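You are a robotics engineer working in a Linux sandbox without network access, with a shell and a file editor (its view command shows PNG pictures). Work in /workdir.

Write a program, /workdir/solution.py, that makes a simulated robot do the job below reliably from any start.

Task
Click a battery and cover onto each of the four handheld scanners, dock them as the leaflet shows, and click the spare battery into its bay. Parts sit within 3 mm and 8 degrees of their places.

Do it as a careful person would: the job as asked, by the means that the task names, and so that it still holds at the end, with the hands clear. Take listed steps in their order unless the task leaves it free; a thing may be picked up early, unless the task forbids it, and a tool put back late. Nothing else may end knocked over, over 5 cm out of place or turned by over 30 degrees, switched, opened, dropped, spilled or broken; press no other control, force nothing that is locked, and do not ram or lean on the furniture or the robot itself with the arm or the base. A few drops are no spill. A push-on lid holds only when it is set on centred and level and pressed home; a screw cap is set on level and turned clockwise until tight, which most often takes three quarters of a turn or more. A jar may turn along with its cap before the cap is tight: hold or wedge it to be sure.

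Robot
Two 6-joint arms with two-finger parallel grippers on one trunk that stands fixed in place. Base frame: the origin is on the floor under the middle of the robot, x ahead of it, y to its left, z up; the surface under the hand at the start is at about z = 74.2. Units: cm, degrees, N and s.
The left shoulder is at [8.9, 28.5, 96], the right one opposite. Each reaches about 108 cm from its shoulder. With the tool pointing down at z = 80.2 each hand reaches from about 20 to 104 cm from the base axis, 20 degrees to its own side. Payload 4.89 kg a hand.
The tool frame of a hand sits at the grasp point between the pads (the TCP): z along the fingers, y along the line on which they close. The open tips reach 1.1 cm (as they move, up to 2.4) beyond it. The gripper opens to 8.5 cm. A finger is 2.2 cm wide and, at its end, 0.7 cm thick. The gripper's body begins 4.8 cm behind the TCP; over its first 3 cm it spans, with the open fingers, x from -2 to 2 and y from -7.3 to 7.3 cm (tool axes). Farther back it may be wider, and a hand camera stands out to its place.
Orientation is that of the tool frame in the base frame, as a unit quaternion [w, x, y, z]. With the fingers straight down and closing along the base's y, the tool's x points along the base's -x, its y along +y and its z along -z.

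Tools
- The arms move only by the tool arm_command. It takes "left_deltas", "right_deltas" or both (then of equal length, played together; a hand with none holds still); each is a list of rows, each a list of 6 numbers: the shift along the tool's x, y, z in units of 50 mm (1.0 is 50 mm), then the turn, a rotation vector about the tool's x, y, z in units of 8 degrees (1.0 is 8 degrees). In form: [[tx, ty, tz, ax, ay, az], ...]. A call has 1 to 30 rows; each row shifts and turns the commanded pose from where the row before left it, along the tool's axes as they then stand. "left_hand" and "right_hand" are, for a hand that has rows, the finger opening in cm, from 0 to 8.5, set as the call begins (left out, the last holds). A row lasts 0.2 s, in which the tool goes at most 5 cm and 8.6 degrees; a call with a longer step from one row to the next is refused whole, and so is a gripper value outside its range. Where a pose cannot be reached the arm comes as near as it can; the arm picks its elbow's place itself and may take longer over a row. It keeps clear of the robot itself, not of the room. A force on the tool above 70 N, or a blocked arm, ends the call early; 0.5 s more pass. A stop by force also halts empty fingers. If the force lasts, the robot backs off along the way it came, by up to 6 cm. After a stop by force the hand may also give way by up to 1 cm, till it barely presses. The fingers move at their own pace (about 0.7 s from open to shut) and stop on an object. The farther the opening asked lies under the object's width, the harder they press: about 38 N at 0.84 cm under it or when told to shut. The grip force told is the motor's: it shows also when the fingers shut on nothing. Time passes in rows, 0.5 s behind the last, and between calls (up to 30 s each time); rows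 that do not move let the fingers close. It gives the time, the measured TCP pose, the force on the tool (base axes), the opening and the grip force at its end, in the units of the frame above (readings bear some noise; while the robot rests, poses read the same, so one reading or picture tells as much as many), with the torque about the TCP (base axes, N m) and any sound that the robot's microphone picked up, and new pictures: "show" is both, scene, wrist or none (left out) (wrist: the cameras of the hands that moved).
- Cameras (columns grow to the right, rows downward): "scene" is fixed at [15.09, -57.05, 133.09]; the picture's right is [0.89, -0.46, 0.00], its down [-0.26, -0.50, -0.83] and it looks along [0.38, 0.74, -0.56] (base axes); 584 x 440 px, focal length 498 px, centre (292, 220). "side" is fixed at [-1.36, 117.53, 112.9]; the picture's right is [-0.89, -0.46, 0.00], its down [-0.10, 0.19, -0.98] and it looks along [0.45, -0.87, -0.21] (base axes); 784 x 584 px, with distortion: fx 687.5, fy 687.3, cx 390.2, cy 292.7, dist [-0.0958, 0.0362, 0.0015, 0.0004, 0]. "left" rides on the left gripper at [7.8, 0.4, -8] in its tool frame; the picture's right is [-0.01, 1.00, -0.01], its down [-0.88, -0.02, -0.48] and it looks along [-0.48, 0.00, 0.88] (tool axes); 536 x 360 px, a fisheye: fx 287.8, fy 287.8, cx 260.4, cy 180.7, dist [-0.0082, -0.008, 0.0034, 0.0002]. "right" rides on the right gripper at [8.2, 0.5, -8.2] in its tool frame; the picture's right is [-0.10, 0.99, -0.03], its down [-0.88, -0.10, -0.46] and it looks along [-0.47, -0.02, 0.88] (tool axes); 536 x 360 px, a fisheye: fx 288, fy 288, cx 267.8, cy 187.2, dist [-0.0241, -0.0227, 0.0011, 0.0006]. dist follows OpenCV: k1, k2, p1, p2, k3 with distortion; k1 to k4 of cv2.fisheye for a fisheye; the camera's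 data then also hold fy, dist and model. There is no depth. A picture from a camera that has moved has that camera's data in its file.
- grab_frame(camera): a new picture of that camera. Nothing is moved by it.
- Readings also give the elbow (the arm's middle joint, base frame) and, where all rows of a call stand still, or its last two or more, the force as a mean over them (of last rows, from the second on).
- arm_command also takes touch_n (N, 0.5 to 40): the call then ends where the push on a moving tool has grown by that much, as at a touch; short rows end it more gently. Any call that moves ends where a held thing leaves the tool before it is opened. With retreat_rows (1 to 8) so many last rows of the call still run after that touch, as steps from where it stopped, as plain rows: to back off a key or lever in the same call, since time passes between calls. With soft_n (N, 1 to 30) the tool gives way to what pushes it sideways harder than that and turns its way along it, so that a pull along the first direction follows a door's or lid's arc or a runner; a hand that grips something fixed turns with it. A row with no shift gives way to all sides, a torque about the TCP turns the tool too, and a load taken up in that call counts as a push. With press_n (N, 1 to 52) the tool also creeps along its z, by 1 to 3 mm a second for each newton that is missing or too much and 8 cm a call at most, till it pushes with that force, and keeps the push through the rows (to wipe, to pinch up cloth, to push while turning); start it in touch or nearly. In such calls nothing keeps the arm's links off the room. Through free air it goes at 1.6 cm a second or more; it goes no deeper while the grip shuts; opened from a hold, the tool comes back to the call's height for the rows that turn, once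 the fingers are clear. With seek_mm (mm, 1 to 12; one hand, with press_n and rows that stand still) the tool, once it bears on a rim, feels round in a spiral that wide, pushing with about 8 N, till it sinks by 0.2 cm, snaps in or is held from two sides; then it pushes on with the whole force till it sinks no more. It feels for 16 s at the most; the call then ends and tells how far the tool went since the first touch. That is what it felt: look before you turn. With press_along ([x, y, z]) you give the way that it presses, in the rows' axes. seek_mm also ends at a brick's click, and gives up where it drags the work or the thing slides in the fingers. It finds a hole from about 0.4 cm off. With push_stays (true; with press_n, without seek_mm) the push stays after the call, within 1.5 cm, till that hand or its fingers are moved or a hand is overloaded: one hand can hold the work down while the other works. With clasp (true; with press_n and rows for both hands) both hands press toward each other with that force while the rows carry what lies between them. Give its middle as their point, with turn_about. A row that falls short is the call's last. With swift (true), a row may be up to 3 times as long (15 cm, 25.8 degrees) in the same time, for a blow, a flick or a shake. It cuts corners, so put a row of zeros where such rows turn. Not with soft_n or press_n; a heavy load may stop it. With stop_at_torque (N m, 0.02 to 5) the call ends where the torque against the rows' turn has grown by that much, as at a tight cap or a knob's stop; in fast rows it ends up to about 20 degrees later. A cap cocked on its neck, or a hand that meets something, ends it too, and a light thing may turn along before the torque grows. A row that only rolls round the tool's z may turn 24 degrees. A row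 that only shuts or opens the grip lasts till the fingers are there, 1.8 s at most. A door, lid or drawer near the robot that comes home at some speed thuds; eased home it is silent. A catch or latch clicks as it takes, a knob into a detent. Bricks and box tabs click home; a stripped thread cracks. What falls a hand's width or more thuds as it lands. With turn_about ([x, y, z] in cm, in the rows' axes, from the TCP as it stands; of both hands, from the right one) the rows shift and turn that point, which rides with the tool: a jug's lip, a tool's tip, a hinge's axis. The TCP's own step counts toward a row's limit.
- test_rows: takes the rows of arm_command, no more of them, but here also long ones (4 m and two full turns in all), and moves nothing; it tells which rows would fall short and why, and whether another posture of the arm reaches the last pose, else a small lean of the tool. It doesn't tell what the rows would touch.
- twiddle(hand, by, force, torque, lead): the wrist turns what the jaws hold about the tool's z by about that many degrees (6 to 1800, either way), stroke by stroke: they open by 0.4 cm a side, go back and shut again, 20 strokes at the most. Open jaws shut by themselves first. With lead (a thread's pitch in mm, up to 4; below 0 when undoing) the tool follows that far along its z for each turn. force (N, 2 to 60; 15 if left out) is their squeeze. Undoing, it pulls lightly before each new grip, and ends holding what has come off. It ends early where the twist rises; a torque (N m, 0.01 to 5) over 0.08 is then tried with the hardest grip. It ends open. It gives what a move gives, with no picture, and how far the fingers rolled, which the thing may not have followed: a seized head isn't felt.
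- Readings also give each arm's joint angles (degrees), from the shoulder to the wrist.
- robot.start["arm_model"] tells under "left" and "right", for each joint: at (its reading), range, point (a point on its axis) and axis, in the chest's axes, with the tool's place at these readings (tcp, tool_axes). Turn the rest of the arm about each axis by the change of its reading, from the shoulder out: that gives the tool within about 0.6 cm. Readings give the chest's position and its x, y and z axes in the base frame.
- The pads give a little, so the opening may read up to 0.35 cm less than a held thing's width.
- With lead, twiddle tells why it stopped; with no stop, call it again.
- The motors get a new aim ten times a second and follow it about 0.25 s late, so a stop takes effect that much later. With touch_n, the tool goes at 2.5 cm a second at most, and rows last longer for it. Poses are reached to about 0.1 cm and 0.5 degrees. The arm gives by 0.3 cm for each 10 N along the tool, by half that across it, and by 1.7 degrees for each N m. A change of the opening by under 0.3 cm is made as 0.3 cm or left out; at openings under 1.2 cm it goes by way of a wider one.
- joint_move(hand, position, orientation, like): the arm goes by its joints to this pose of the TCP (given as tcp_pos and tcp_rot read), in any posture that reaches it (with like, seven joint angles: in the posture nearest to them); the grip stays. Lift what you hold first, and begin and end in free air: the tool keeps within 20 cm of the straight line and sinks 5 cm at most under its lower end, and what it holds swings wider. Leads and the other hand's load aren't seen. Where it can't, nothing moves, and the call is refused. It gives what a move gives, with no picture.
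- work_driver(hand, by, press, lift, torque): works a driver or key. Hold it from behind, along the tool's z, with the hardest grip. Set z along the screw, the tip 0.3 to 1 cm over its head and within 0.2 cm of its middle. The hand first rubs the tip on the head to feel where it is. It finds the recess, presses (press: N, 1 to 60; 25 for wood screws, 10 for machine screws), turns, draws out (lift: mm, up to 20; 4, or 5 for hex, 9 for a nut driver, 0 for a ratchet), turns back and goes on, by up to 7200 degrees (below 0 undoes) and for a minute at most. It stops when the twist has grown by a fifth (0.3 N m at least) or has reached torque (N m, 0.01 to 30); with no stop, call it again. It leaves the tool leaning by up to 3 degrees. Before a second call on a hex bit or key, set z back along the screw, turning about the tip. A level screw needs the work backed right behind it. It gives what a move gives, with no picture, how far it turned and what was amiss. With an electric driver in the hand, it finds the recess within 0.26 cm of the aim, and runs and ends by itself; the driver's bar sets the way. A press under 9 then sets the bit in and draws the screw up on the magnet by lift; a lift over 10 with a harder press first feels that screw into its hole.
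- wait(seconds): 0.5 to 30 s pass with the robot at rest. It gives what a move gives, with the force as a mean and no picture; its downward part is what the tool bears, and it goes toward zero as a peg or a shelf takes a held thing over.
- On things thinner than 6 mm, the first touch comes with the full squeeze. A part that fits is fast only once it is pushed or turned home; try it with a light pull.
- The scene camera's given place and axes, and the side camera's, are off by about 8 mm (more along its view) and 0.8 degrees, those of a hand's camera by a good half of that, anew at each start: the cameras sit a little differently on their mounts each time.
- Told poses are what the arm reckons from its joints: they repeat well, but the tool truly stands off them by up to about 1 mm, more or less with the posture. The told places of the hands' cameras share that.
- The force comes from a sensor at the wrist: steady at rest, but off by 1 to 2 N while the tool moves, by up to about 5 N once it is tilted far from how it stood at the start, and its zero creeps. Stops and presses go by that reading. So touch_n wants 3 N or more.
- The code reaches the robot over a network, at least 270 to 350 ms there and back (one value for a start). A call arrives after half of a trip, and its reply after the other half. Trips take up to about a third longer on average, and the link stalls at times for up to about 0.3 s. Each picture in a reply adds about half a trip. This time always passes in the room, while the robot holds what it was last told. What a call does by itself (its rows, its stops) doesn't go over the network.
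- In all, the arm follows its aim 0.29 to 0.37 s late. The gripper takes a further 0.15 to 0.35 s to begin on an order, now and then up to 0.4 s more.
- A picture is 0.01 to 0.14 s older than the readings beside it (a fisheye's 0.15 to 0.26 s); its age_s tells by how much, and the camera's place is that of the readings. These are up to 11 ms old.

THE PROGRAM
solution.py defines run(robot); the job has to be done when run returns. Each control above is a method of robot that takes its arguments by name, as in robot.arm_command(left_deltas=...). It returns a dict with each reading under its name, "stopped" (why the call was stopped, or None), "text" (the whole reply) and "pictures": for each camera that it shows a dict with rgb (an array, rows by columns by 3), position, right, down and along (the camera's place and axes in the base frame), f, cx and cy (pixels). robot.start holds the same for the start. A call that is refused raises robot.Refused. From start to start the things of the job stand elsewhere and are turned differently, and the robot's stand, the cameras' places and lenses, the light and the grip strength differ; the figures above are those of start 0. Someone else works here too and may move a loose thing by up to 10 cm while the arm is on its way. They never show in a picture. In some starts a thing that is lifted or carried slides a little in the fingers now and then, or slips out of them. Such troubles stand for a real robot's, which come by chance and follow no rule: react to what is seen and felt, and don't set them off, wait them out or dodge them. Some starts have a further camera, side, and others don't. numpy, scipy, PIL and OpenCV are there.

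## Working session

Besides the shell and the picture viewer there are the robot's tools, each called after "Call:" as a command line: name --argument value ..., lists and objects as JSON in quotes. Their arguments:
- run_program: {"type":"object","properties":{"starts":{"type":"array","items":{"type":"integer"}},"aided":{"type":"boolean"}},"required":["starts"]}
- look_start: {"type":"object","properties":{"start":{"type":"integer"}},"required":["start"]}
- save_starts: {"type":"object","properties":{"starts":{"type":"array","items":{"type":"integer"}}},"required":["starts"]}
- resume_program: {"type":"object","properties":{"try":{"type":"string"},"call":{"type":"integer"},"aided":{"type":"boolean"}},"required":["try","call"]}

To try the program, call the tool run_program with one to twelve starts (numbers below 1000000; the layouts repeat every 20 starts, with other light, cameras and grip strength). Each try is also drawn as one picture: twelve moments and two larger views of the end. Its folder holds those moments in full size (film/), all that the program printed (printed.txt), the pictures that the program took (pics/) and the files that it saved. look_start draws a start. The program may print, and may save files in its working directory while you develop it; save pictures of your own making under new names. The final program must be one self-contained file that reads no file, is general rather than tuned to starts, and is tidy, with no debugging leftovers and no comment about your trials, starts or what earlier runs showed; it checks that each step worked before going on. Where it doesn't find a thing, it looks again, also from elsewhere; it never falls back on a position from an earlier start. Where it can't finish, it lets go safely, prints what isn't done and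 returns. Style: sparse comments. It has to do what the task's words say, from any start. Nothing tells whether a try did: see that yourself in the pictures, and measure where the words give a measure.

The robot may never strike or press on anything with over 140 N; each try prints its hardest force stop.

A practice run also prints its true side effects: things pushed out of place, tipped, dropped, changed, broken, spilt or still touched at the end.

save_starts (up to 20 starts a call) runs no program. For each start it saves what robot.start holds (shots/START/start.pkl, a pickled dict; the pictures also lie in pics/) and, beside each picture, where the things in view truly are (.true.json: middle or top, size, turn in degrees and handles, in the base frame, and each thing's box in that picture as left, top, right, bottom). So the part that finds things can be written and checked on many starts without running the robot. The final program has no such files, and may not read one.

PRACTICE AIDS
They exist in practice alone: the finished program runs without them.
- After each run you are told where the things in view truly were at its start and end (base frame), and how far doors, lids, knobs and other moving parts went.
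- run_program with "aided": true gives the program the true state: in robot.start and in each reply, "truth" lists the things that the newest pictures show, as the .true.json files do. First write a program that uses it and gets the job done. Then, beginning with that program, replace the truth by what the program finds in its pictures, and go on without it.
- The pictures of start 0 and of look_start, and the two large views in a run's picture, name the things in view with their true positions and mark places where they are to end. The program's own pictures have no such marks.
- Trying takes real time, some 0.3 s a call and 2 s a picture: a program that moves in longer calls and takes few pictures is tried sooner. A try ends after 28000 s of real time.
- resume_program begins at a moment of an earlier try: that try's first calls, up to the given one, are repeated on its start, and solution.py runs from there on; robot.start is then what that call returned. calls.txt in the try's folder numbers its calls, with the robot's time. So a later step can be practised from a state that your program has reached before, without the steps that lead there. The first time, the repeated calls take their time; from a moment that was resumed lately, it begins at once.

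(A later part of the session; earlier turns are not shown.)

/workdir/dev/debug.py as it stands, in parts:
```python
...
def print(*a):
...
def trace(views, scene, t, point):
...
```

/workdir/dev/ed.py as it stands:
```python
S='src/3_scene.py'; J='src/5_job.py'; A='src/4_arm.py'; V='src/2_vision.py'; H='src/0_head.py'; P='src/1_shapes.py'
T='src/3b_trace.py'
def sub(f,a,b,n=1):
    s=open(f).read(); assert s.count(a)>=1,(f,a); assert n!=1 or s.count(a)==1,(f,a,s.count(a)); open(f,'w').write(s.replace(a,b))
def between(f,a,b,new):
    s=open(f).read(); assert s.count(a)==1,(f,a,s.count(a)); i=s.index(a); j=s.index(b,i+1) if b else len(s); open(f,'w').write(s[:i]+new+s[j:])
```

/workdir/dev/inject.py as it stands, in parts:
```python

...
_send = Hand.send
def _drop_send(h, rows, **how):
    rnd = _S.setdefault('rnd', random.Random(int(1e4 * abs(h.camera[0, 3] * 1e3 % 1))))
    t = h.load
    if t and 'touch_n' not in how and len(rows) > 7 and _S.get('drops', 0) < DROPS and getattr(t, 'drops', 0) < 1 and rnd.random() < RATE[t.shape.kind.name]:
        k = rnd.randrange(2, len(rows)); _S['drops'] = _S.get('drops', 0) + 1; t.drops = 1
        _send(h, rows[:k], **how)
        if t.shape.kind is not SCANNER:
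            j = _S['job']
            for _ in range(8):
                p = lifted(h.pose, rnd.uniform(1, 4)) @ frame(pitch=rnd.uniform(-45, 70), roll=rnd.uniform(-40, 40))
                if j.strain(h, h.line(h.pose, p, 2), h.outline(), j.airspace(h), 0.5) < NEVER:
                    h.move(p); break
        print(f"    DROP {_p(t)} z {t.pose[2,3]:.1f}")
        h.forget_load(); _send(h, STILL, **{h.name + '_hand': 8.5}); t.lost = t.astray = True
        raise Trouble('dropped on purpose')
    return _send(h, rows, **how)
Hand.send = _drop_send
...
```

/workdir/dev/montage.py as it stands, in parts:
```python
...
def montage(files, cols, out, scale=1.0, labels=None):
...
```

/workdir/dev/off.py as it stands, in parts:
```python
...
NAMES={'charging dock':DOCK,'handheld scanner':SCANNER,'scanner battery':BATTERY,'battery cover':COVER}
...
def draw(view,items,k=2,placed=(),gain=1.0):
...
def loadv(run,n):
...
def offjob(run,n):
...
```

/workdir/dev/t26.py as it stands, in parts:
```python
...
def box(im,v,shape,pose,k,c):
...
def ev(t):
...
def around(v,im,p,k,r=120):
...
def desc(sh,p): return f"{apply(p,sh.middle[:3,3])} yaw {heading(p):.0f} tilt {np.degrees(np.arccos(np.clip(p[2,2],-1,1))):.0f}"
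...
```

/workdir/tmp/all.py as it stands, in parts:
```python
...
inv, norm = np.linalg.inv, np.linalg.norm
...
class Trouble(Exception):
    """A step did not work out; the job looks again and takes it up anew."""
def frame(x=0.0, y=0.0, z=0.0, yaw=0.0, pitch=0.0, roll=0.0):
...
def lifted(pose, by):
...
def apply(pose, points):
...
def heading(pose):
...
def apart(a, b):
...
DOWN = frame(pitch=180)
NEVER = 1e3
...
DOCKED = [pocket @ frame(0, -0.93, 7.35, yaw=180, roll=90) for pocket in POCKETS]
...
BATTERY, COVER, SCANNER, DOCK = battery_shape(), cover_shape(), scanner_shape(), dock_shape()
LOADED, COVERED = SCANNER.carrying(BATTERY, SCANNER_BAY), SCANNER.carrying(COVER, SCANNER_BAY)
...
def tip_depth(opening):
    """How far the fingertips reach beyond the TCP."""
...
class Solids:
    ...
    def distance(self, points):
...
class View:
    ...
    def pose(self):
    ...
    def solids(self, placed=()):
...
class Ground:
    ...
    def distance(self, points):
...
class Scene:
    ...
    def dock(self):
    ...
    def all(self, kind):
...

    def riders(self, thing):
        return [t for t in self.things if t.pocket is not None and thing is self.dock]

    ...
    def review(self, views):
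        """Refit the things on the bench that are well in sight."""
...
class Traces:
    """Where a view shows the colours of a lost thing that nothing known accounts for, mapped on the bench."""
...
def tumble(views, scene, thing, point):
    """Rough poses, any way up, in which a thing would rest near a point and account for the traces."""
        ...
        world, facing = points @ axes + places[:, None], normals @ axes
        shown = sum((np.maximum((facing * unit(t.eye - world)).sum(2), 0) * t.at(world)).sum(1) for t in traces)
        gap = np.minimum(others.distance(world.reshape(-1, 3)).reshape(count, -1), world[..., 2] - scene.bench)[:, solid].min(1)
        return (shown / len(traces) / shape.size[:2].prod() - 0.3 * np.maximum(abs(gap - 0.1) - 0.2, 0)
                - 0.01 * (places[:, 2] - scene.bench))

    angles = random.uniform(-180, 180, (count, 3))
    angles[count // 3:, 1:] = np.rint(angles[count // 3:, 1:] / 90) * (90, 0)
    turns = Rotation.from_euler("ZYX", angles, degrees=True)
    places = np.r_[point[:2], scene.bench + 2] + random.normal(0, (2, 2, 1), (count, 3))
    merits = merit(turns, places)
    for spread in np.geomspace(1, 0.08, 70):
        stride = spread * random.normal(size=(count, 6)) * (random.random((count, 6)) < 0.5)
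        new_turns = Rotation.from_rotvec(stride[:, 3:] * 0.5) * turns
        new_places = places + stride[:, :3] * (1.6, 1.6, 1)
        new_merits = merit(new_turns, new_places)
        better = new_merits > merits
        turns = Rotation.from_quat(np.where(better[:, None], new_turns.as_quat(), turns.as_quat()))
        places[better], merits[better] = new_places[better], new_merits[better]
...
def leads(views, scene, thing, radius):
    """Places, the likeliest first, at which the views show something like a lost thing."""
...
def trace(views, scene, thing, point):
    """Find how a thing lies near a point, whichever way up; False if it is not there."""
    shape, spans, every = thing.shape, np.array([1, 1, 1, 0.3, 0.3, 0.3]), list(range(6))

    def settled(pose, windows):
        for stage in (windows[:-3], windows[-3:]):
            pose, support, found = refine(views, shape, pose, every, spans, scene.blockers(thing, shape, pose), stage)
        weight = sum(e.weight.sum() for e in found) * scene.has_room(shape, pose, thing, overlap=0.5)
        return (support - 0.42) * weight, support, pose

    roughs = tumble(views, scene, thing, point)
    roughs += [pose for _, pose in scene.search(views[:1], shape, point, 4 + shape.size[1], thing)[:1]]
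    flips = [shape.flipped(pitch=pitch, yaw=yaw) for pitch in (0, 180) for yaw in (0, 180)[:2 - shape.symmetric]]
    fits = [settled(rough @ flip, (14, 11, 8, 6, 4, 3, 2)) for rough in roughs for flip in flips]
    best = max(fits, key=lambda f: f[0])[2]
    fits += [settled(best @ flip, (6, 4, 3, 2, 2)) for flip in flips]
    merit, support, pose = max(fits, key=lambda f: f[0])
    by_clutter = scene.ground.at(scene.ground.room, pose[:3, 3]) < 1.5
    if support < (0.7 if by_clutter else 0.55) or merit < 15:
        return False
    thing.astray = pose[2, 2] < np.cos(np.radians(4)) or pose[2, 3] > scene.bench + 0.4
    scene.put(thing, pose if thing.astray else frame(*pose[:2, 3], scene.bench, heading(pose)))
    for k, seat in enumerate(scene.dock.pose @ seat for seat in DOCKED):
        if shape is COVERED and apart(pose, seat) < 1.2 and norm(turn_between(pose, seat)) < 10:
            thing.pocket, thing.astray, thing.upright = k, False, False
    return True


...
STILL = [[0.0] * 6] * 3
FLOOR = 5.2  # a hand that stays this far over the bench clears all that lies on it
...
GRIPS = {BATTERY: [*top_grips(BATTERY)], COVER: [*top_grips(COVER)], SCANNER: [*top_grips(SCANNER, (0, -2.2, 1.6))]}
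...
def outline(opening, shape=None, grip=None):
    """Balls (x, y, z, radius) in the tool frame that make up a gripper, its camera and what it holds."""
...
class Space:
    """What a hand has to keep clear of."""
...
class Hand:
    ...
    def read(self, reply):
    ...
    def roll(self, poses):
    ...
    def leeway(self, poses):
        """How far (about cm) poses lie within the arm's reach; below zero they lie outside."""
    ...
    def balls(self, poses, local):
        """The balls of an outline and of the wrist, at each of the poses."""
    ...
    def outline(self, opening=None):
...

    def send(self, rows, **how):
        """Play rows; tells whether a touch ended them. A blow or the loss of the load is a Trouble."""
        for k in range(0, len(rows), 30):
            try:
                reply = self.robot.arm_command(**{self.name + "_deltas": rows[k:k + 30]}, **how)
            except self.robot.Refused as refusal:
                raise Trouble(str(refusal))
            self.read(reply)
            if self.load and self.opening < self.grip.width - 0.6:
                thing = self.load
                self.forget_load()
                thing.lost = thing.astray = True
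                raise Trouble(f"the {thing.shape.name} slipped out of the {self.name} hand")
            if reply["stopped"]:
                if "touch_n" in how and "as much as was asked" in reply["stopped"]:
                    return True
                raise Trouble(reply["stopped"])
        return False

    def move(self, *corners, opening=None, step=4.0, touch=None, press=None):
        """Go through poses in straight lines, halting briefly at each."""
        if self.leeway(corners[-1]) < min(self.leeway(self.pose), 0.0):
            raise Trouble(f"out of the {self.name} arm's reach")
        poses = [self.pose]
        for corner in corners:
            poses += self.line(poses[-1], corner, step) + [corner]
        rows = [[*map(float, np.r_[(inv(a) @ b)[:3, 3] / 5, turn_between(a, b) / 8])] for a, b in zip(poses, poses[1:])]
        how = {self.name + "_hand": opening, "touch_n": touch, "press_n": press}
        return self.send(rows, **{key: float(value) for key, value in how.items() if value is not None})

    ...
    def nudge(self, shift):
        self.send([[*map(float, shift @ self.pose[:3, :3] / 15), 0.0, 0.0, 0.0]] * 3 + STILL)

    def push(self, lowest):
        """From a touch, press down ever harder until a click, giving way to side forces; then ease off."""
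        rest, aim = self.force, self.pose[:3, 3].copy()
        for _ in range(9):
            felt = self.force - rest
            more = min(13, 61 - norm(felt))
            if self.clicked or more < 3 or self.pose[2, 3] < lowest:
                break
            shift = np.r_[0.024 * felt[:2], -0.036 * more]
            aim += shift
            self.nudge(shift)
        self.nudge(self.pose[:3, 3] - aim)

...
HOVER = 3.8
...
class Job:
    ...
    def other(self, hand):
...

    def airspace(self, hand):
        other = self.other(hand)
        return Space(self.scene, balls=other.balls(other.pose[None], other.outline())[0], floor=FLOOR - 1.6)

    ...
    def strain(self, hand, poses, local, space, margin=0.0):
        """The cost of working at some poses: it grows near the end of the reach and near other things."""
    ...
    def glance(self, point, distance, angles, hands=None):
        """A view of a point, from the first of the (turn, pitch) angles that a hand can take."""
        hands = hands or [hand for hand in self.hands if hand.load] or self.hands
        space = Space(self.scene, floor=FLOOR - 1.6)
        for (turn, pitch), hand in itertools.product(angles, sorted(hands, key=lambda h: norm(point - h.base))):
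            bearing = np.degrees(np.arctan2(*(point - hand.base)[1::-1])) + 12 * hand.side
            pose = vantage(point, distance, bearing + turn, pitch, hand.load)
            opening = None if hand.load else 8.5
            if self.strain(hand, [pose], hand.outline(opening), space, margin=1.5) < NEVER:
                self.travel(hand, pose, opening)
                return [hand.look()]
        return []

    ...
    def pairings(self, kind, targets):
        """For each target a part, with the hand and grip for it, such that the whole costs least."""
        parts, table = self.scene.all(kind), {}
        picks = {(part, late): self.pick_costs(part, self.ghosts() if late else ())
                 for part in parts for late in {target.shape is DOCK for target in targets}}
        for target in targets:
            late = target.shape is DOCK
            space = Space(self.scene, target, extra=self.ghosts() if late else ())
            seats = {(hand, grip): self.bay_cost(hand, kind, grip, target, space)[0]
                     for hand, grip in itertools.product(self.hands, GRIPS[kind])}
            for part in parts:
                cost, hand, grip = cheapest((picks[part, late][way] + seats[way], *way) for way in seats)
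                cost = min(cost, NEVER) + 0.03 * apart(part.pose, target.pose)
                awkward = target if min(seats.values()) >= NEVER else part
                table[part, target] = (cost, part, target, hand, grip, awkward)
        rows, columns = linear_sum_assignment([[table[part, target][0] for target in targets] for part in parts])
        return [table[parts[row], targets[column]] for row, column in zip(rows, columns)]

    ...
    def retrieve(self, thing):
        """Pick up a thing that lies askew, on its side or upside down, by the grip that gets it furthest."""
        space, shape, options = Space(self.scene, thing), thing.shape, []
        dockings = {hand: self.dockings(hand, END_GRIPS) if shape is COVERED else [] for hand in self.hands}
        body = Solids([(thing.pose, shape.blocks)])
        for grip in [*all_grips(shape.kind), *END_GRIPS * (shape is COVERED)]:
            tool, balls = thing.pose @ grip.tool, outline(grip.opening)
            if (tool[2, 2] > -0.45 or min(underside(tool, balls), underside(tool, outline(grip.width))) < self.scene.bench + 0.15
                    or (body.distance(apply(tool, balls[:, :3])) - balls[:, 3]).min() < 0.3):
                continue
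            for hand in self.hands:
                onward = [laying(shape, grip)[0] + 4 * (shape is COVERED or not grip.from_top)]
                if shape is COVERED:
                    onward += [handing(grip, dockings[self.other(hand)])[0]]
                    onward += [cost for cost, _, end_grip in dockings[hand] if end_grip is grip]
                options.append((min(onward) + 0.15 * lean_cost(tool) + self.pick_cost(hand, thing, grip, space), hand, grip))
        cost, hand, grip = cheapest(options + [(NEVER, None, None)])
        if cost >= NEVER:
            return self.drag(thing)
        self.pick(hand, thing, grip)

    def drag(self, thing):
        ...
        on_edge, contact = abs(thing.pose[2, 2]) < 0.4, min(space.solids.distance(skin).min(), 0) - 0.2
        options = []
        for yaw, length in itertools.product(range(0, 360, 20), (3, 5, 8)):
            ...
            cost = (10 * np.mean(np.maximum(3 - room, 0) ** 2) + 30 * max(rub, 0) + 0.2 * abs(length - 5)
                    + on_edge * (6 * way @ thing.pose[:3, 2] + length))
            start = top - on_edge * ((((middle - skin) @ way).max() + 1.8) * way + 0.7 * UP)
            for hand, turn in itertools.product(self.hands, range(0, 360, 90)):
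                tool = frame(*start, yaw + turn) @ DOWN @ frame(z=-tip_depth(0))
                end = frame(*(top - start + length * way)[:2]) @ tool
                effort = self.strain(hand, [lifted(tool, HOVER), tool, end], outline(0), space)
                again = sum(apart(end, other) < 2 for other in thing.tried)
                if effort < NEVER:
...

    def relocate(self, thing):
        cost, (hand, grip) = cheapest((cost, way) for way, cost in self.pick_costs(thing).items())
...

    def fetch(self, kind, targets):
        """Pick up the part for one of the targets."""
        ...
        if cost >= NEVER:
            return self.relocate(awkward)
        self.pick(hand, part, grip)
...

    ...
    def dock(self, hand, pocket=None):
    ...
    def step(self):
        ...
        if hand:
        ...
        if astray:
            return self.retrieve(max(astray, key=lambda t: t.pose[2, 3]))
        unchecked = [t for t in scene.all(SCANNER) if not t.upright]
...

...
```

```bash
cd /workdir/dev && cat > t41.py <<'EOF'
from off import *
j,h,v=offjob('033_start265',63); sc=j.scene; print(h.name,h.base,sc.bench)
part=sc.all(BATTERY)[0]; part.lost=False; print(part.pose[:3,3],heading(part.pose), sc.ground.leaflet[:3,3],heading(sc.ground.leaflet),apply(inv(sc.ground.leaflet),part.pose[:3,3]))
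sp=Space(sc,part)
for hand in j.hands[1:]:
  for g in GRIPS[BATTERY]:
    if g.play<1: continue
    tool=part.pose@g.tool; P=np.array([tool,tool@frame(z=-6),lifted(tool,6)]); B=hand.balls(P,outline(g.opening))
    pts=B[...,:3].reshape(-1,3); r=B[...,3].ravel(); d=sp.solids.distance(pts)-r; e=sc.ground.distance(pts)-r
    print(hand.name,g.width,tool[:3,2],tool[:3,0],hand.leeway(P).min().round(1),round(np.degrees(hand.roll(tool))),d.min().round(1),pts[d.argmin()],e.min().round(1))
cv2.imwrite('../tmp/m1.png',np.vstack([draw(loadv('033_start265',n)[0],[],k=1.5) for n in (59,60)]))
EOF
python3 t41.py
```

```text
right [  5.99 -42.    96.02] 73.55860572625917
[92.4  -8.34 73.56] -166.2397774072013 [ 90.64 -37.95  73.56] -101.0 [-29.41  -3.93   0.  ]
right 3.6 [ 0. -0. -1.] [-0.24  0.97 -0.  ] -1.1 89 3.5 [88.12 -9.38 82.62] 0.8
right 3.6 [-0.05  0.2  -0.98] [-0.23  0.95  0.21] -0.5 86 3.7 [ 88.55 -11.14  82.66] 1.1
right 3.6 [ 0.05 -0.2  -0.98] [-0.23  0.95 -0.21] -2.2 93 3.9 [87.69 -7.62 82.66] 0.8
right 3.6 [-0.11  0.46 -0.88] [-0.21  0.86  0.47] -0.2 80 2.5 [ 95.62 -17.29  82.21] 1.1
right 3.6 [ 0.11 -0.46 -0.88] [-0.21  0.86 -0.47] -4.1 98 3.0 [ 84.57 -11.65  98.47] 0.5
right 3.6 [-0.  0. -1.] [ 0.24 -0.97 -0.  ] -1.1 -91 3.2 [ 94.37 -16.4   84.72] 0.8
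right 3.6 [ 0.05 -0.2  -0.98] [ 0.23 -0.95  0.21] -2.2 -87 3.9 [87.69 -7.62 82.66] 0.8
right 3.6 [-0.05  0.2  -0.98] [ 0.23 -0.95 -0.21] -0.5 -94 1.6 [ 94.86 -18.4   82.99] 1.1
right 3.6 [ 0.11 -0.46 -0.88] [ 0.21 -0.86  0.47] -4.1 -82 3.0 [ 84.57 -11.65  98.47] 0.5
right 3.6 [-0.11  0.46 -0.88] [ 0.21 -0.86 -0.47] -0.2 -100 -0.6 [ 95.35 -20.38  80.07] 1.1
right 5.6 [-0. -0. -1.] [ 0.97  0.24 -0.  ] -1.1 179 3.8 [ 94.99 -14.29  78.64] 2.6
right 5.6 [ 0.2   0.05 -0.98] [0.95 0.23 0.21] -0.9 179 1.6 [ 85.45 -11.07  86.61] 3.1
right 5.6 [-0.2  -0.05 -0.98] [ 0.95  0.23 -0.21] -8.2 179 3.5 [ 95.87 -14.07  78.54] 2.3
right 5.6 [ 0.46  0.11 -0.88] [0.86 0.21 0.47] -0.9 179 -2.6 [ 74.67 -25.61  93.11] 4.4
right 5.6 [-0.46 -0.11 -0.88] [ 0.86  0.21 -0.47] -17.5 179 3.5 [ 96.31 -13.97  78.44] -0.1
right 5.6 [ 0.  0. -1.] [-0.97 -0.24 -0.  ] -1.1 -1 -1.2 [ 84.34 -10.31  84.65] 4.0
right 5.6 [-0.2  -0.05 -0.98] [-0.95 -0.23  0.21] -8.2 -1 1.1 [86.63 -9.75 86.37] 2.3
right 5.6 [ 0.2   0.05 -0.98] [-0.95 -0.23 -0.21] 4.4 -1 -2.8 [ 81.18 -11.08  88.79] 4.5
right 5.6 [-0.46 -0.11 -0.88] [-0.86 -0.21  0.47] -17.5 -1 3.5 [ 96.31 -13.97  78.44] -0.1
right 5.6 [ 0.46  0.11 -0.88] [-0.86 -0.21 -0.47] 10.6 -1 -3.4 [ 80.5  -11.25  80.04] 4.6
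```

View /workdir/tmp/m1.png

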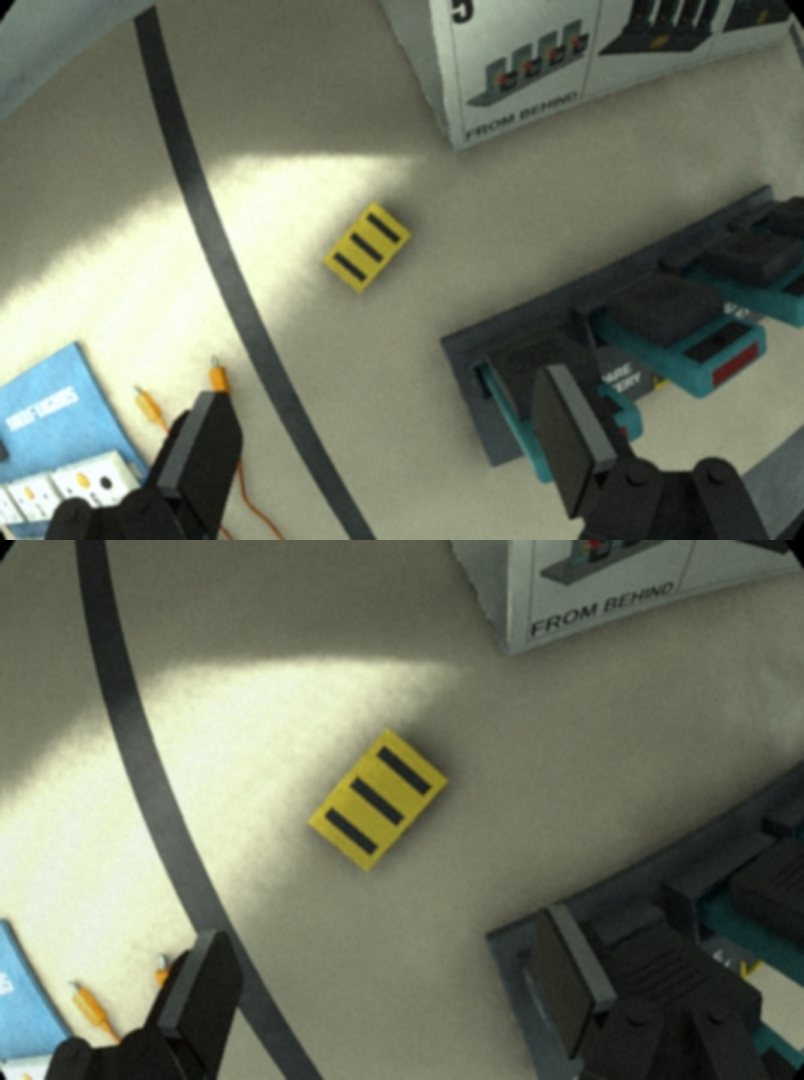

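```bash
cd /workdir/dev && python3 - <<'EOF'
from ed import *
between(J,'    def relocate(','    def fetch(','')
sub(J,'self.relocate(','self.retrieve(',9)
sub(J,'''Pick up a thing that lies askew, on its side or upside down, by the grip that gets it furthest.''','''Pick up a thing that lies awkwardly, whichever way up, by the grip that gets it furthest.''')
sub(J,'''                cost = min(cost, NEVER) + 0.03 * apart(part.pose, target.pose)
''','''                cost = min(cost, NEVER) + 0.03 * apart(part.pose, target.pose) + 0.2 * late * self.remoteness(part.pose[:3, 3])
''')
sub(J,'''    def airspace(''','''    def remoteness(self, point):
        """How far a point lies beyond easy reach."""
        return max(min(norm(point - hand.base) for hand in self.hands) - 72, 0)

    def airspace(''')
sub(J,'''                    + on_edge * (6 * way @ thing.pose[:3, 2] + length))''','''                    + on_edge * (6 * way @ thing.pose[:3, 2] + length) + 0.02 * self.remoteness(middle + length * way) ** 2)''')
sub(J,'''            for hand, turn in itertools.product(self.hands, range(0, 360, 90)):
                tool = frame(*start, yaw + turn) @ DOWN @ frame(z=-tip_depth(0))
''','''            for hand, turn, lean in itertools.product(self.hands, range(0, 360, 90), (0, 20, -20, 40, -40)):
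                tool = frame(*start, yaw + turn) @ DOWN @ frame(pitch=lean) @ frame(1.1 * np.sign(lean), 0, -tip_depth(0))
''')
sub(J,'''                effort = self.strain(hand, [lifted(tool, HOVER), tool, end], outline(0), space)
''','''                effort = self.strain(hand, [lifted(tool, HOVER), tool, end], outline(0), space) + abs(lean) / 8
''')
sub(A,'''    def send(self, rows, **how):
        """Play rows; tells whether a touch ended them. A blow or the loss of the load is a Trouble."""''','''    def send(self, rows, contact=False, **how):
        """Play rows; tells whether an expected contact ended them. Any other stop is a Trouble."""''')
sub(A,'''                if "touch_n" in how and "as much as was asked" in reply["stopped"]:''','''                if contact and ("as much as was asked" in reply["stopped"] or "passed its limit" in reply["stopped"]):''')
sub(A,'return self.send(rows, **{key','return self.send(rows, bool(touch), **{key')
sub(A,'''        self.send([[*map(float, shift @ self.pose[:3, :3] / 15), 0.0, 0.0, 0.0]] * 3 + STILL)''','''        return self.send([[*map(float, shift @ self.pose[:3, :3] / 15), 0.0, 0.0, 0.0]] * 3 + STILL, contact=True)''')
sub(A,'''            self.nudge(shift)
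''','''            if self.nudge(shift):
                return
''')
s=open('inject.py').read()
s=s.replace("def _drop_send(h, rows, **how):","def _drop_send(h, rows, contact=False, **how):").replace("return _send(h, rows, **how)","return _send(h, rows, contact, **how)")
open('inject.py','w').write(s)
EOF
cat > t41.py <<'EOF'
from off import *
for lean in (20,-20): 
    tool=DOWN @ frame(pitch=lean) @ frame(1.1 * np.sign(lean), 0, -tip_depth(0)); print(apply(tool,[(x,0,tip_depth(0)) for x in (-1.1,1.1)]))
class Stop(Exception): pass
def tr(s,h,g,*a,**k): print('travel',h.name,g[:3,3],g[:3,2]); raise Stop
Job.travel=tr
for run,n in (('033_start265',63),):
    j,h,v=offjob(run,n); sc=j.scene
    part=sc.all(BATTERY)[0]; part.lost=False
    t=time.time()
    try: j.retrieve(part)
    except Stop: print(time.time()-t)
EOF
OMP_NUM_THREADS=1 python3 t41.py; python3 sm.py '027_start2[45][356]' 1500; cat t31.py
```

```text
[[ 0.    0.    0.  ]
 [-2.07  0.    0.75]]
[[2.07 0.   0.75]
 [0.   0.   0.  ]]
travel left [91.28 -3.77 81.66] [ 0.12 -0.49 -0.87]
0.24525856971740723
027_start245 i i i i DROP T(v25 B8) ret i i i i i DROP T(v43 C175) ret i set T(v48 C90) ret i set i p d DROP F(v58-61) F(v62-65) F(v72-74) <a scanner is nowhere to be seen> F(v76-79) F(v80-83) F(v86-89) <a scanner i> F(v95-98) F(v99-100) F(v102-105) <a scanner i> F(v112-115) F(v116-117) F(v119-122) <a scanner i> F(v129-132) F(v133-134) F(v136-139) <a scanner i> F(v146-149) F(v150-151) F(v153-156) <a scanner i> F(v163-166) F(v167-168) F(v170-173) <a scanner i> F(v180-183) F(v184-185) F(v187-190) <a scanner i> F(v197-200) F(v201-202) F(v204-207) F(v213-216) <a scanner i> F(v218-221) F(v222-223) F(v225-226) <a scanner i> F(v233-235) F(v236-237) F(v239-242) <a scanner i> T(v249 S92) ret dra <no hand gets at the scanner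 as it lies> <not done: 4 scanners to dock, 4 scanners to >  

027_start246 i DROP T(v18 B176) ret <the left hand missed the battery> T(v23 B179) ret i set T(v28 B89) ret i set T(v33 B5) ret i i DROP T(v41 B179) ret i set T(v46 B90) ret i set T(v51 B0) i i i i DROP T(v66 C24) ret i i DROP T(v74 C179) ret i set T(v79 C90) ret i set T(v84 C89) ret i set T(v89 C179) ret i set T(v94 C0) i i DROP T(v103 C90) ret i set i i p d p DROP T(v118 S0) p d p DROP T(v127 S10) ret p d p d i DROP T(v145 B89) ret dra <no hand gets at the battery as it lies> T(v150 B90) ret dra <no hand get> T(v155 B90) ret dra <no hand get> T(v160 B90) ret dra <no hand get> T(v165 B90) ret dra <no hand get> T(v170 B90) ret dra <no hand get> T(v175 B90) ret dra <no hand get> T(v180 B90) ret dra <no hand get> T(v185 B90) ret dra <no hand get> T(v190 B90) <not done: 1 spare battery to stow>  

027_start253 i i i DROP T(v23 B179) ret i set T(v28 B90) ret i set T(v33 B0) i i DROP T(v42 B180) ret i set T(v48 B90) ret i set T(v53 B0) i i DROP T(v62 C0) i i i DROP T(v74 C23) ret i i DROP T(v82 C0) ret i p d DROP F(v91-94) F(v95-98) <a scanner is nowhere to be seen> F(v106-109) T(v110 S173) ret p d p d <the left hand missed the scanner> <the right hand missed the scanner> T(v123 S0) <stopped in row 3 (left hand): the force on t> <the right h> T(v130 S0) dra T(v135 S0) p d p d DROP F(v145-148) F(v149-152) F(v159-162) <a scanner i> F(v164-167) F(v168-171) F(v178-181) <a scanner i> F(v183-186) F(v187-190) F(v197-200) <a scanner i> F(v202-205) F(v206-209) F(v216-219) <a scanner i> F(v221-224) F(v225-228) F(v235-238) <a scanner i> F(v240-243) F(v244-247) F(v254-257) <a scanner i> F(v259-262) F(v263-266) F(v273-276) <a scanner i> F(v278-281) F(v282-285) F(v292-295) <a scanner i> F(v297-300) F(v301-304) F(v311-314) <a scanner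 i> F(v316-319) F(v320-323) F(v330-333) <a scanner i> F(v335-338) F(v339-342) <a scanner i> F(v350-353) F(v354-357) F(v364-367) <a scanner i> F(v369-372) F(v373-376) F(v383-386) <a scanner i> <not done: 1 scanners to dock, 4 scanners to >  

027_start256 i i i DROP T(v21 B7) ret i i i i DROP F(v35-38) F(v39-42) F(v44-47) F(v49-52) <a cover is nowhere to be seen> F(v58-61) F(v62-65) F(v67-70) F(v72-75) F(v80-83) <a cover is > F(v85-88) F(v89-92) F(v94-97) F(v99-102) <a cover is > F(v108-111) F(v112-115) F(v117-120) F(v122-125) T(v130 C19) ret i i DROP T(v138 C23) ret i i DROP T(v146 C0) i p d p d DROP T(v159 S180) ret p d p DROP T(v167 S7) ret p d p d DROP F(v176-179) F(v181-184) F(v186-189) <a scanner is nowhere to be seen> F(v195-198) F(v200-203) F(v205-208) <a scanner i> F(v214-217) F(v219-222) F(v224-227) <a scanner i> F(v233-236) F(v239-242) <a scanner i> F(v248-251) F(v253-256) F(v258-261) <a scanner i> F(v267-270) F(v272-275) F(v277-280) <a scanner i> F(v286-289) F(v291-294) F(v296-299) <a scanner i> F(v305-308) F(v311-314) <a scanner i> F(v320-323) F(v325-328) F(v330-333) <a scanner i> F(v339-342) F(v344-347) F(v349-352) <a scanner i> F(v358-361) F(v363-366) F(v368-371) <a scanner i> F(v377-380) T(v382 S46) ret dra <no hand gets at the scanner as it lies> <not done: 1 scanners to dock, 4 scanners to >  

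from t26 import *
# run:first:close1,close2..  -> leads from first; review; trace
ims=[]
for a in sys.argv[1:]:
    r,f,ns=a.split(':'); v0,sc=loadv(r,int(f)); V=[loadv(r,int(n))[0] for n in ns.split(',')]; th=next(t for t in sc.things if t.lost)
    for t,s in zip(sc.things,v0.d.get('astray',[])): t.astray=s
    sc.review([v0]); L=leads([v0],sc,th,22); print(a,'drop',th.pose[:2,3],'leads',[l[:2].round(1).tolist() for l in L[:4]])
    sc.review(V); pt=L[0]
    ims.append(ev(Traces(v0,sc,th,th.pose[:3,3],22,2))); ims.append(ev(Traces(V[0],sc,th,pt,8+th.shape.size[1]*.7,3)))
    C=tumble(V,sc,th,pt)
    for m,p in C[:3]: print('    ',round(m,2),desc(th.shape,p))
    u=min((u for u in V[0].truth if NAMES.get(u['name']) is th.shape.kind),key=lambda u:norm(u['centre'][:2]-pt[:2]))
    t0=time.time(); ok=trace(V,sc,th,pt); print('  ',ok,desc(th.shape,th.pose),'truth',u['centre'],u['yaw'],u['tilt'],f'{time.time()-t0:.1f}s')
    for v in (V*3)[:4]:
        k=2.2 if th.shape.kind is not SCANNER else 1.3; im=draw(v,[],k,gain=1.5); box(im,v,th.shape,C[0][1],k,(0,0,255))
        if ok: box(im,v,th.shape,th.pose,k,(0,255,0))
        ims.append(around(v,im,C[0][1][:3,3],k))
montage(ims,6,'../tmp/m1.png',1,['']*len(ims))
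```

```bash
cd /workdir/dev && cat t26.py | head -30; cat > vw.py <<'EOF'
from off import *
# vw.py cols scale run:n,n,n ...
ims=[];lab=[]
for a in sys.argv[3:]:
    r,ns=a.split(':')
    for n in ns.split(','): ims.append(draw(loadv(r,int(n))[0],[],k=float(sys.argv[2]),gain=1.3)); lab.append(r[-3:]+':'+n)
montage(ims,int(sys.argv[1]),'../tmp/m1.png',1,lab)
EOF
python3 vw.py 3 1 027_start245:57,58,60 027_start253:144,145,147 027_start256:175,176,178 027_start246:145,146,147
```

```text
from off import *
# evidence + tumble on saved cases:  run:n1,n2,..
def box(im,v,shape,pose,k,c):
    for ce,h in shape.blocks:
        P=np.array(list(itertools.product((-1,1),repeat=3))); uv=(v.project(apply(pose,ce+h*P))+.5)*k-.5
        for i in range(8):
            for j in range(i):
                if (P[i]!=P[j]).sum()==1: cv2.line(im,tuple((uv[i]*16).astype(int)),tuple((uv[j]*16).astype(int)),c,1,cv2.LINE_AA,4)
def ev(t):
    e=t.evidence; im=np.dstack([np.clip(-e*80,0,255),np.clip(e*255,0,255),np.clip(e*255,0,255)]).astype(np.uint8)
    return cv2.resize(im.transpose(1,0,2)[::-1,::-1],(240,240),interpolation=cv2.INTER_NEAREST)
def around(v,im,p,k,r=120):
    u=((v.project(p)+.5)*k).astype(int)+r; im=cv2.copyMakeBorder(im,r,r,r,r,0); u=np.clip(u,r,np.array(im.shape[1::-1])-r); return im[u[1]-r:u[1]+r,u[0]-r:u[0]+r]
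def desc(sh,p): return f"{apply(p,sh.middle[:3,3])} yaw {heading(p):.0f} tilt {np.degrees(np.arccos(np.clip(p[2,2],-1,1))):.0f}"
if __name__=='__main__':
  ims=[]
  for a in sys.argv[1:]:
    r,ns=a.split(':'); L=[loadv(r,int(n)) for n in ns.split(',')]; V=[v for v,s in L]; sc=L[0][1]; th=next(t for t in sc.things if t.lost)
    t=Traces(V[0],sc,th,th.pose[:3,3],24,2); pk=sorted(t.peaks(th.shape),key=lambda p:-p[0]); print(a,[(round(float(s),2),*p[:2].round().tolist()) for s,p in pk[:4]])
    u=min((u for u in V[0].truth if NAMES.get(u['name']) is th.shape.kind),key=lambda u:norm(u['centre'][:2]-pk[0][1][:2])); print('  truth',u['centre'],u['yaw'],u['tilt'])
    t0=time.time(); C=tumble(V,sc,th,pk[0][1]); print(f'  {time.time()-t0:.1f}s')
    for m,p in C[:3]: print('    ',round(m,2),desc(th.shape,p))
    ims.append(ev(t)); ims.append(ev(Traces(V[-1],sc,th,pk[0][1],8+th.shape.size[1]*.7,3)))
    for v in (V*3)[:3]:
        k=2.6 if th.shape.kind is not SCANNER else 1.3; im=draw(v,[],k,gain=1.5); box(im,v,th.shape,C[0][1],k,(0,0,255)); ims.append(around(v,im,C[0][1][:3,3],k))
  montage(ims,5,'../tmp/m1.png',1,['']*len(ims))
```

View /workdir/tmp/m1.png

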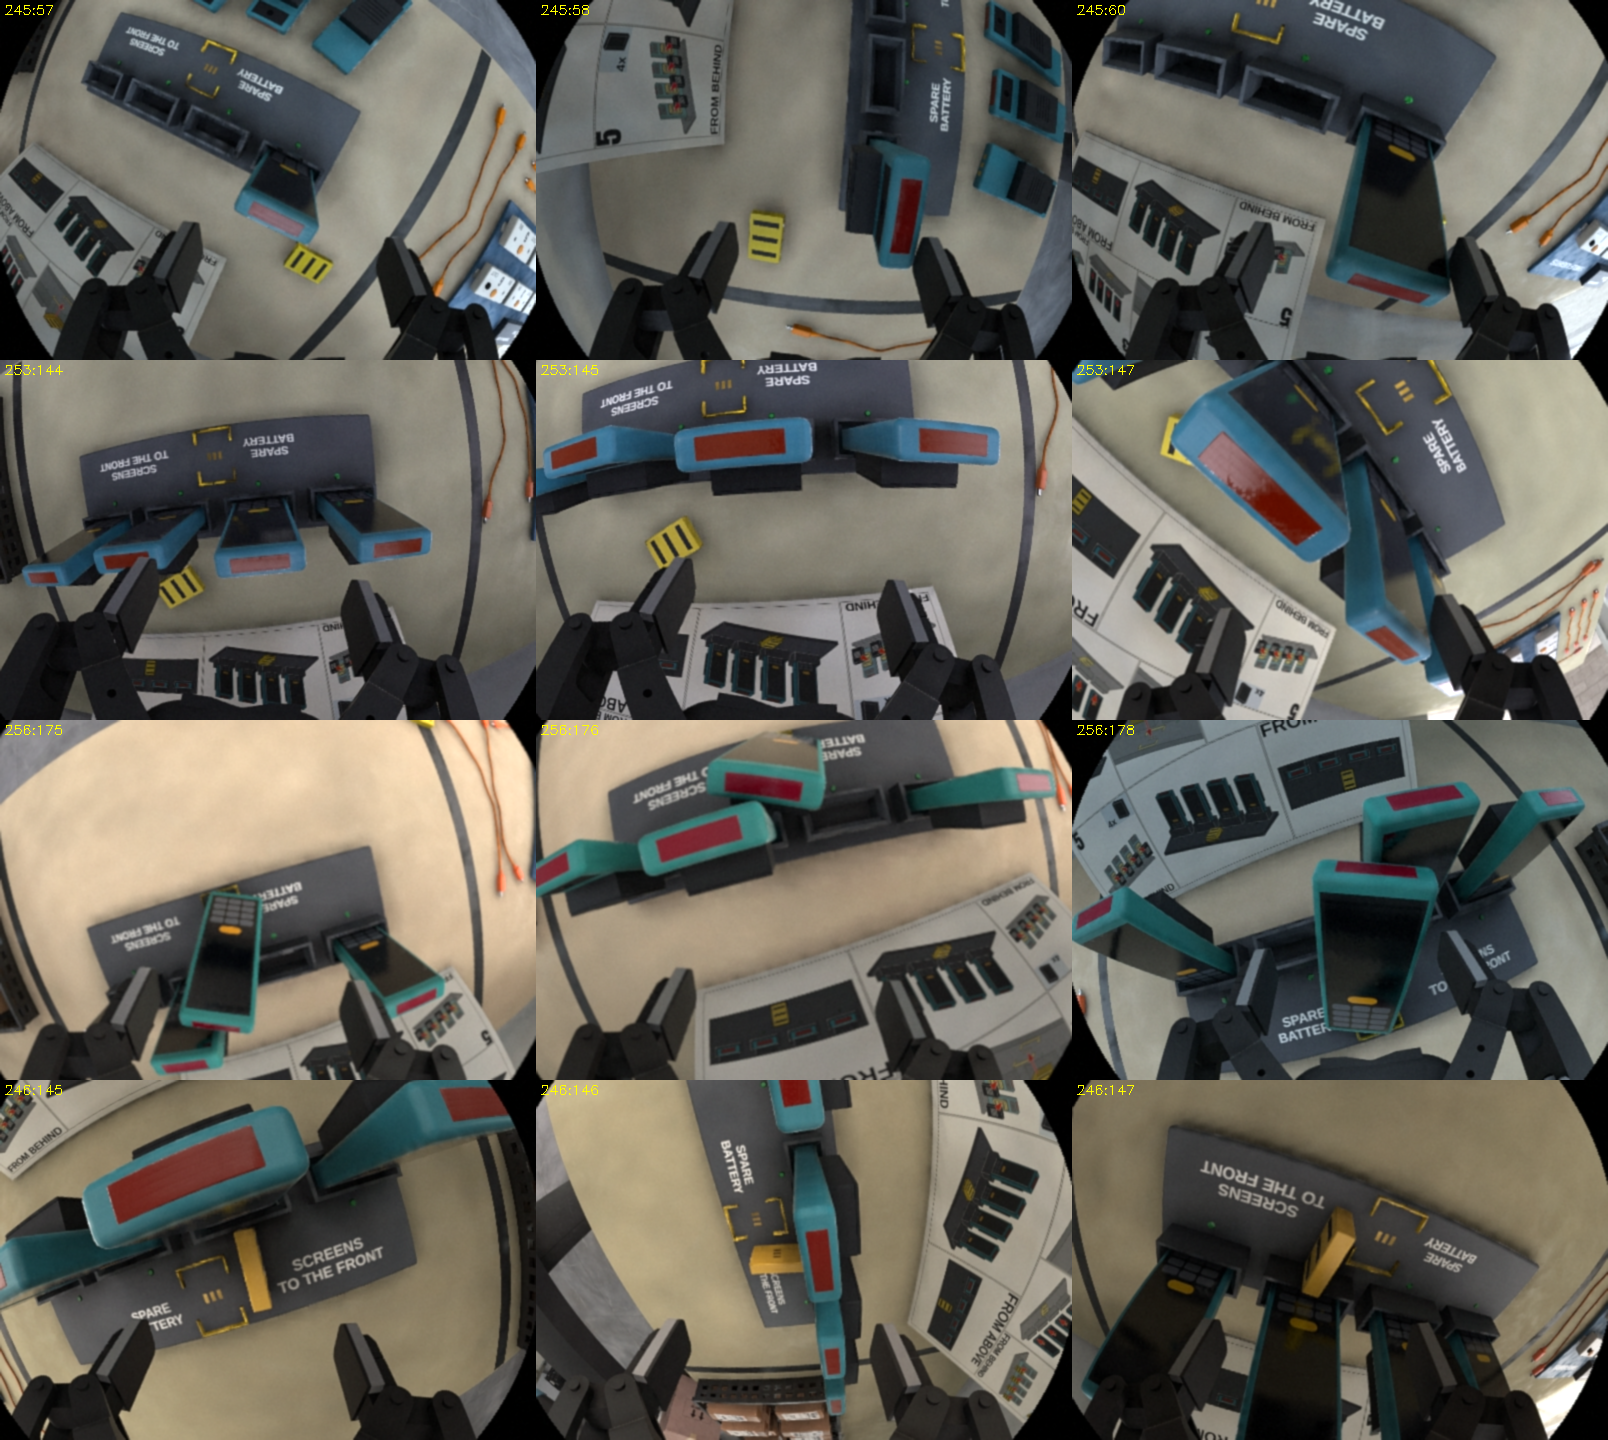

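```bash
cd /workdir/dev && python3 - <<'EOF'
from ed import *
sub(T,'''    turns = Rotation.from_euler("ZYX", angles, degrees=True)
    places = np.r_[point[:2], scene.bench + 2] + random.normal(0, (2, 2, 1), (count, 3))
''','''    angles[:count // 8] = Rotation.from_matrix(thing.pose[:3, :3]).as_euler("ZYX", degrees=True)
    turns = Rotation.from_euler("ZYX", angles, degrees=True)
    places = np.r_[point[:2], scene.bench + 0.8] + random.normal(0, (2, 2, 1), (count, 3))
    places[:count // 16, :2] += thing.pose[:2, 3] - point[:2]
    places[:, 2] += abs(turns.as_matrix()[:, 2]) @ shape.size / 2
''')
sub(T,'''    fits += [settled(best @ flip, (6, 4, 3, 2, 2)) for flip in flips]
''','''    seats = [scene.dock.pose @ seat for seat in DOCKED if shape is COVERED]
    fits += [settled(pose, (6, 4, 3, 2, 2)) for pose in seats + [best @ flip for flip in flips]]
''')
sub(T,'''    for k, seat in enumerate(scene.dock.pose @ seat for seat in DOCKED):
        if shape is COVERED and apart(pose, seat)''','''    for k, seat in enumerate(seats):
        if apart(pose, seat)''')
sub(S,'''    def riders(self''','''    def haunts(self):
        """The space that things which have fallen may take up, if they landed the way up they were held."""
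        return [(frame(*t.pose[:2, 3], self.bench), [(np.zeros(3), np.array([8, 8, abs(t.pose[2, :3]) @ t.shape.size + 2]))])
                for t in self.things if t.lost and t.astray]

    def riders(self''')
sub(J,'''        return Space(self.scene, balls=other.balls(other.pose[None], other.outline())[0], floor=FLOOR - 1.6)''',
'''        balls = other.balls(other.pose[None], other.outline())[0]
        return Space(self.scene, extra=self.scene.haunts(), balls=balls, floor=FLOOR - 1.6)''')
sub(J,'''        space = Space(self.scene, floor=FLOOR - 1.6)
        for (turn''','''        space = Space(self.scene, extra=self.scene.haunts(), floor=FLOOR - 1.6)
        for (turn''')
EOF
cat > t31.py <<'EOF'
from t26 import *
# run:first:close1,close2..  -> leads from first; review; trace
ims=[]
for a in sys.argv[1:]:
    r,f,ns=a.split(':'); v0,sc=loadv(r,int(f)); V=[loadv(r,int(n))[0] for n in ns.split(',')]; th=next(t for t in sc.things if t.lost)
    for t,s in zip(sc.things,v0.d.get('astray',[])): t.astray=s
    sc.review([v0]); L=leads([v0],sc,th,22); print(a,'drop',th.pose[:2,3],'leads',[l[:2].round(1).tolist() for l in L[:4]])
    sc.review(V); pt=L[0]
    ims.append(ev(Traces(v0,sc,th,th.pose[:3,3],22,2))); ims.append(ev(Traces(V[0],sc,th,pt,8+th.shape.size[1]*.7,3)))
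    C=tumble(V,sc,th,pt)
    for p in C[:2]+C[5:6]: print('    ',desc(th.shape,p))
    u=min((u for u in V[0].truth if NAMES.get(u['name']) is th.shape.kind),key=lambda u:norm(u['centre'][:2]-pt[:2])) if V[0].truth else dict(centre=0,yaw=0,tilt=0)
    t0=time.time(); ok=trace(V,sc,th,pt); print('  ',ok,th.pocket,desc(th.shape,th.pose),'truth',u['centre'],u['yaw'],u['tilt'],f'{time.time()-t0:.1f}s')
    for v in (V*4)[:4]:
        k=2.2 if th.shape.kind is not SCANNER else 0.8; im=draw(v,[],k,gain=1.5); box(im,v,th.shape,C[0],k,(0,0,255))
        if ok: box(im,v,th.shape,th.pose,k,(0,255,0))
        ims.append(around(v,im,(th.pose if ok else C[0])[:3,3],k))
montage(ims,6,'../tmp/m1.png',1,['']*len(ims))
EOF
export OMP_NUM_THREADS=1; python3 t31.py 027_start245:57:58,59,60 027_start253:144:145,146,147,148 027_start256:175:176,177,178,179 027_start253:90:91,92,93,94 027_start256:34:35,36,37,38
```

```text
027_start245:57:58,59,60 drop [ 78.93 -12.52] leads [[84.5, -15.0], [70.6, 8.6]]
     [ 77.42 -15.41  80.73] yaw 120 tilt 140
     [ 78.43 -17.08  76.99] yaw -11 tilt 45
     [ 81.39 -12.94  85.22] yaw 101 tilt 85
   False None [ 79.85 -12.72  86.8 ] yaw 77 tilt 90 truth [80.5, -13.0, 82.4] 77.0 95 4.7s
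027_start253:144:145,146,147,148 drop [68.38 23.27] leads [[73.9, 25.7], [74.4, 20.9]]
     [69.33 22.97 82.19] yaw -178 tilt 135
     [68.11 21.49 80.72] yaw 126 tilt 36
     [68.32 22.74 85.3 ] yaw 96 tilt 90
   False None [69.31 23.38 88.61] yaw 97 tilt 90 truth [69.9, 23.4, 82.1] 97.0 95 6.8s
027_start256:175:176,177,178,179 drop [63.05 18.12] leads [[77.3, 15.3]]
     [63.54 15.91 79.14] yaw -99 tilt 42
     [89.03 17.66 77.68] yaw -146 tilt 139
     [60.17 17.77 80.39] yaw 37 tilt 122
   False None [63.9  17.73 89.07] yaw 65 tilt 88 truth [72.1, 11.9, 82.5] 99.0 95 6.6s
027_start253:90:91,92,93,94 drop [62.2  10.49] leads [[58.7, 15.3], [65.9, 17.7], [83.4, -10.8]]
     [62.53 13.03 76.73] yaw 45 tilt 28
     [62.82 12.34 76.35] yaw -143 tilt 5
     [63.33 13.16 77.7 ] yaw -89 tilt 69
   False None [62.86 11.13 87.59] yaw 136 tilt 80 truth [63.9, 18.3, 77.7] 120.0 173 7.0s
027_start256:34:35,36,37,38 drop [ 55.   -12.03] leads [[52.0, -20.7], [76.1, 3.4]]
     [53.66 -5.49 75.85] yaw 22 tilt 26
     [54.46 -4.17 75.68] yaw 65 tilt 24
     [52.79 -6.74 77.3 ] yaw -3 tilt 56
   False None [ 55.44 -12.05  84.33] yaw 35 tilt 33 truth [57.3, -6.2, 75.8] 97.0 19 3.2s
```

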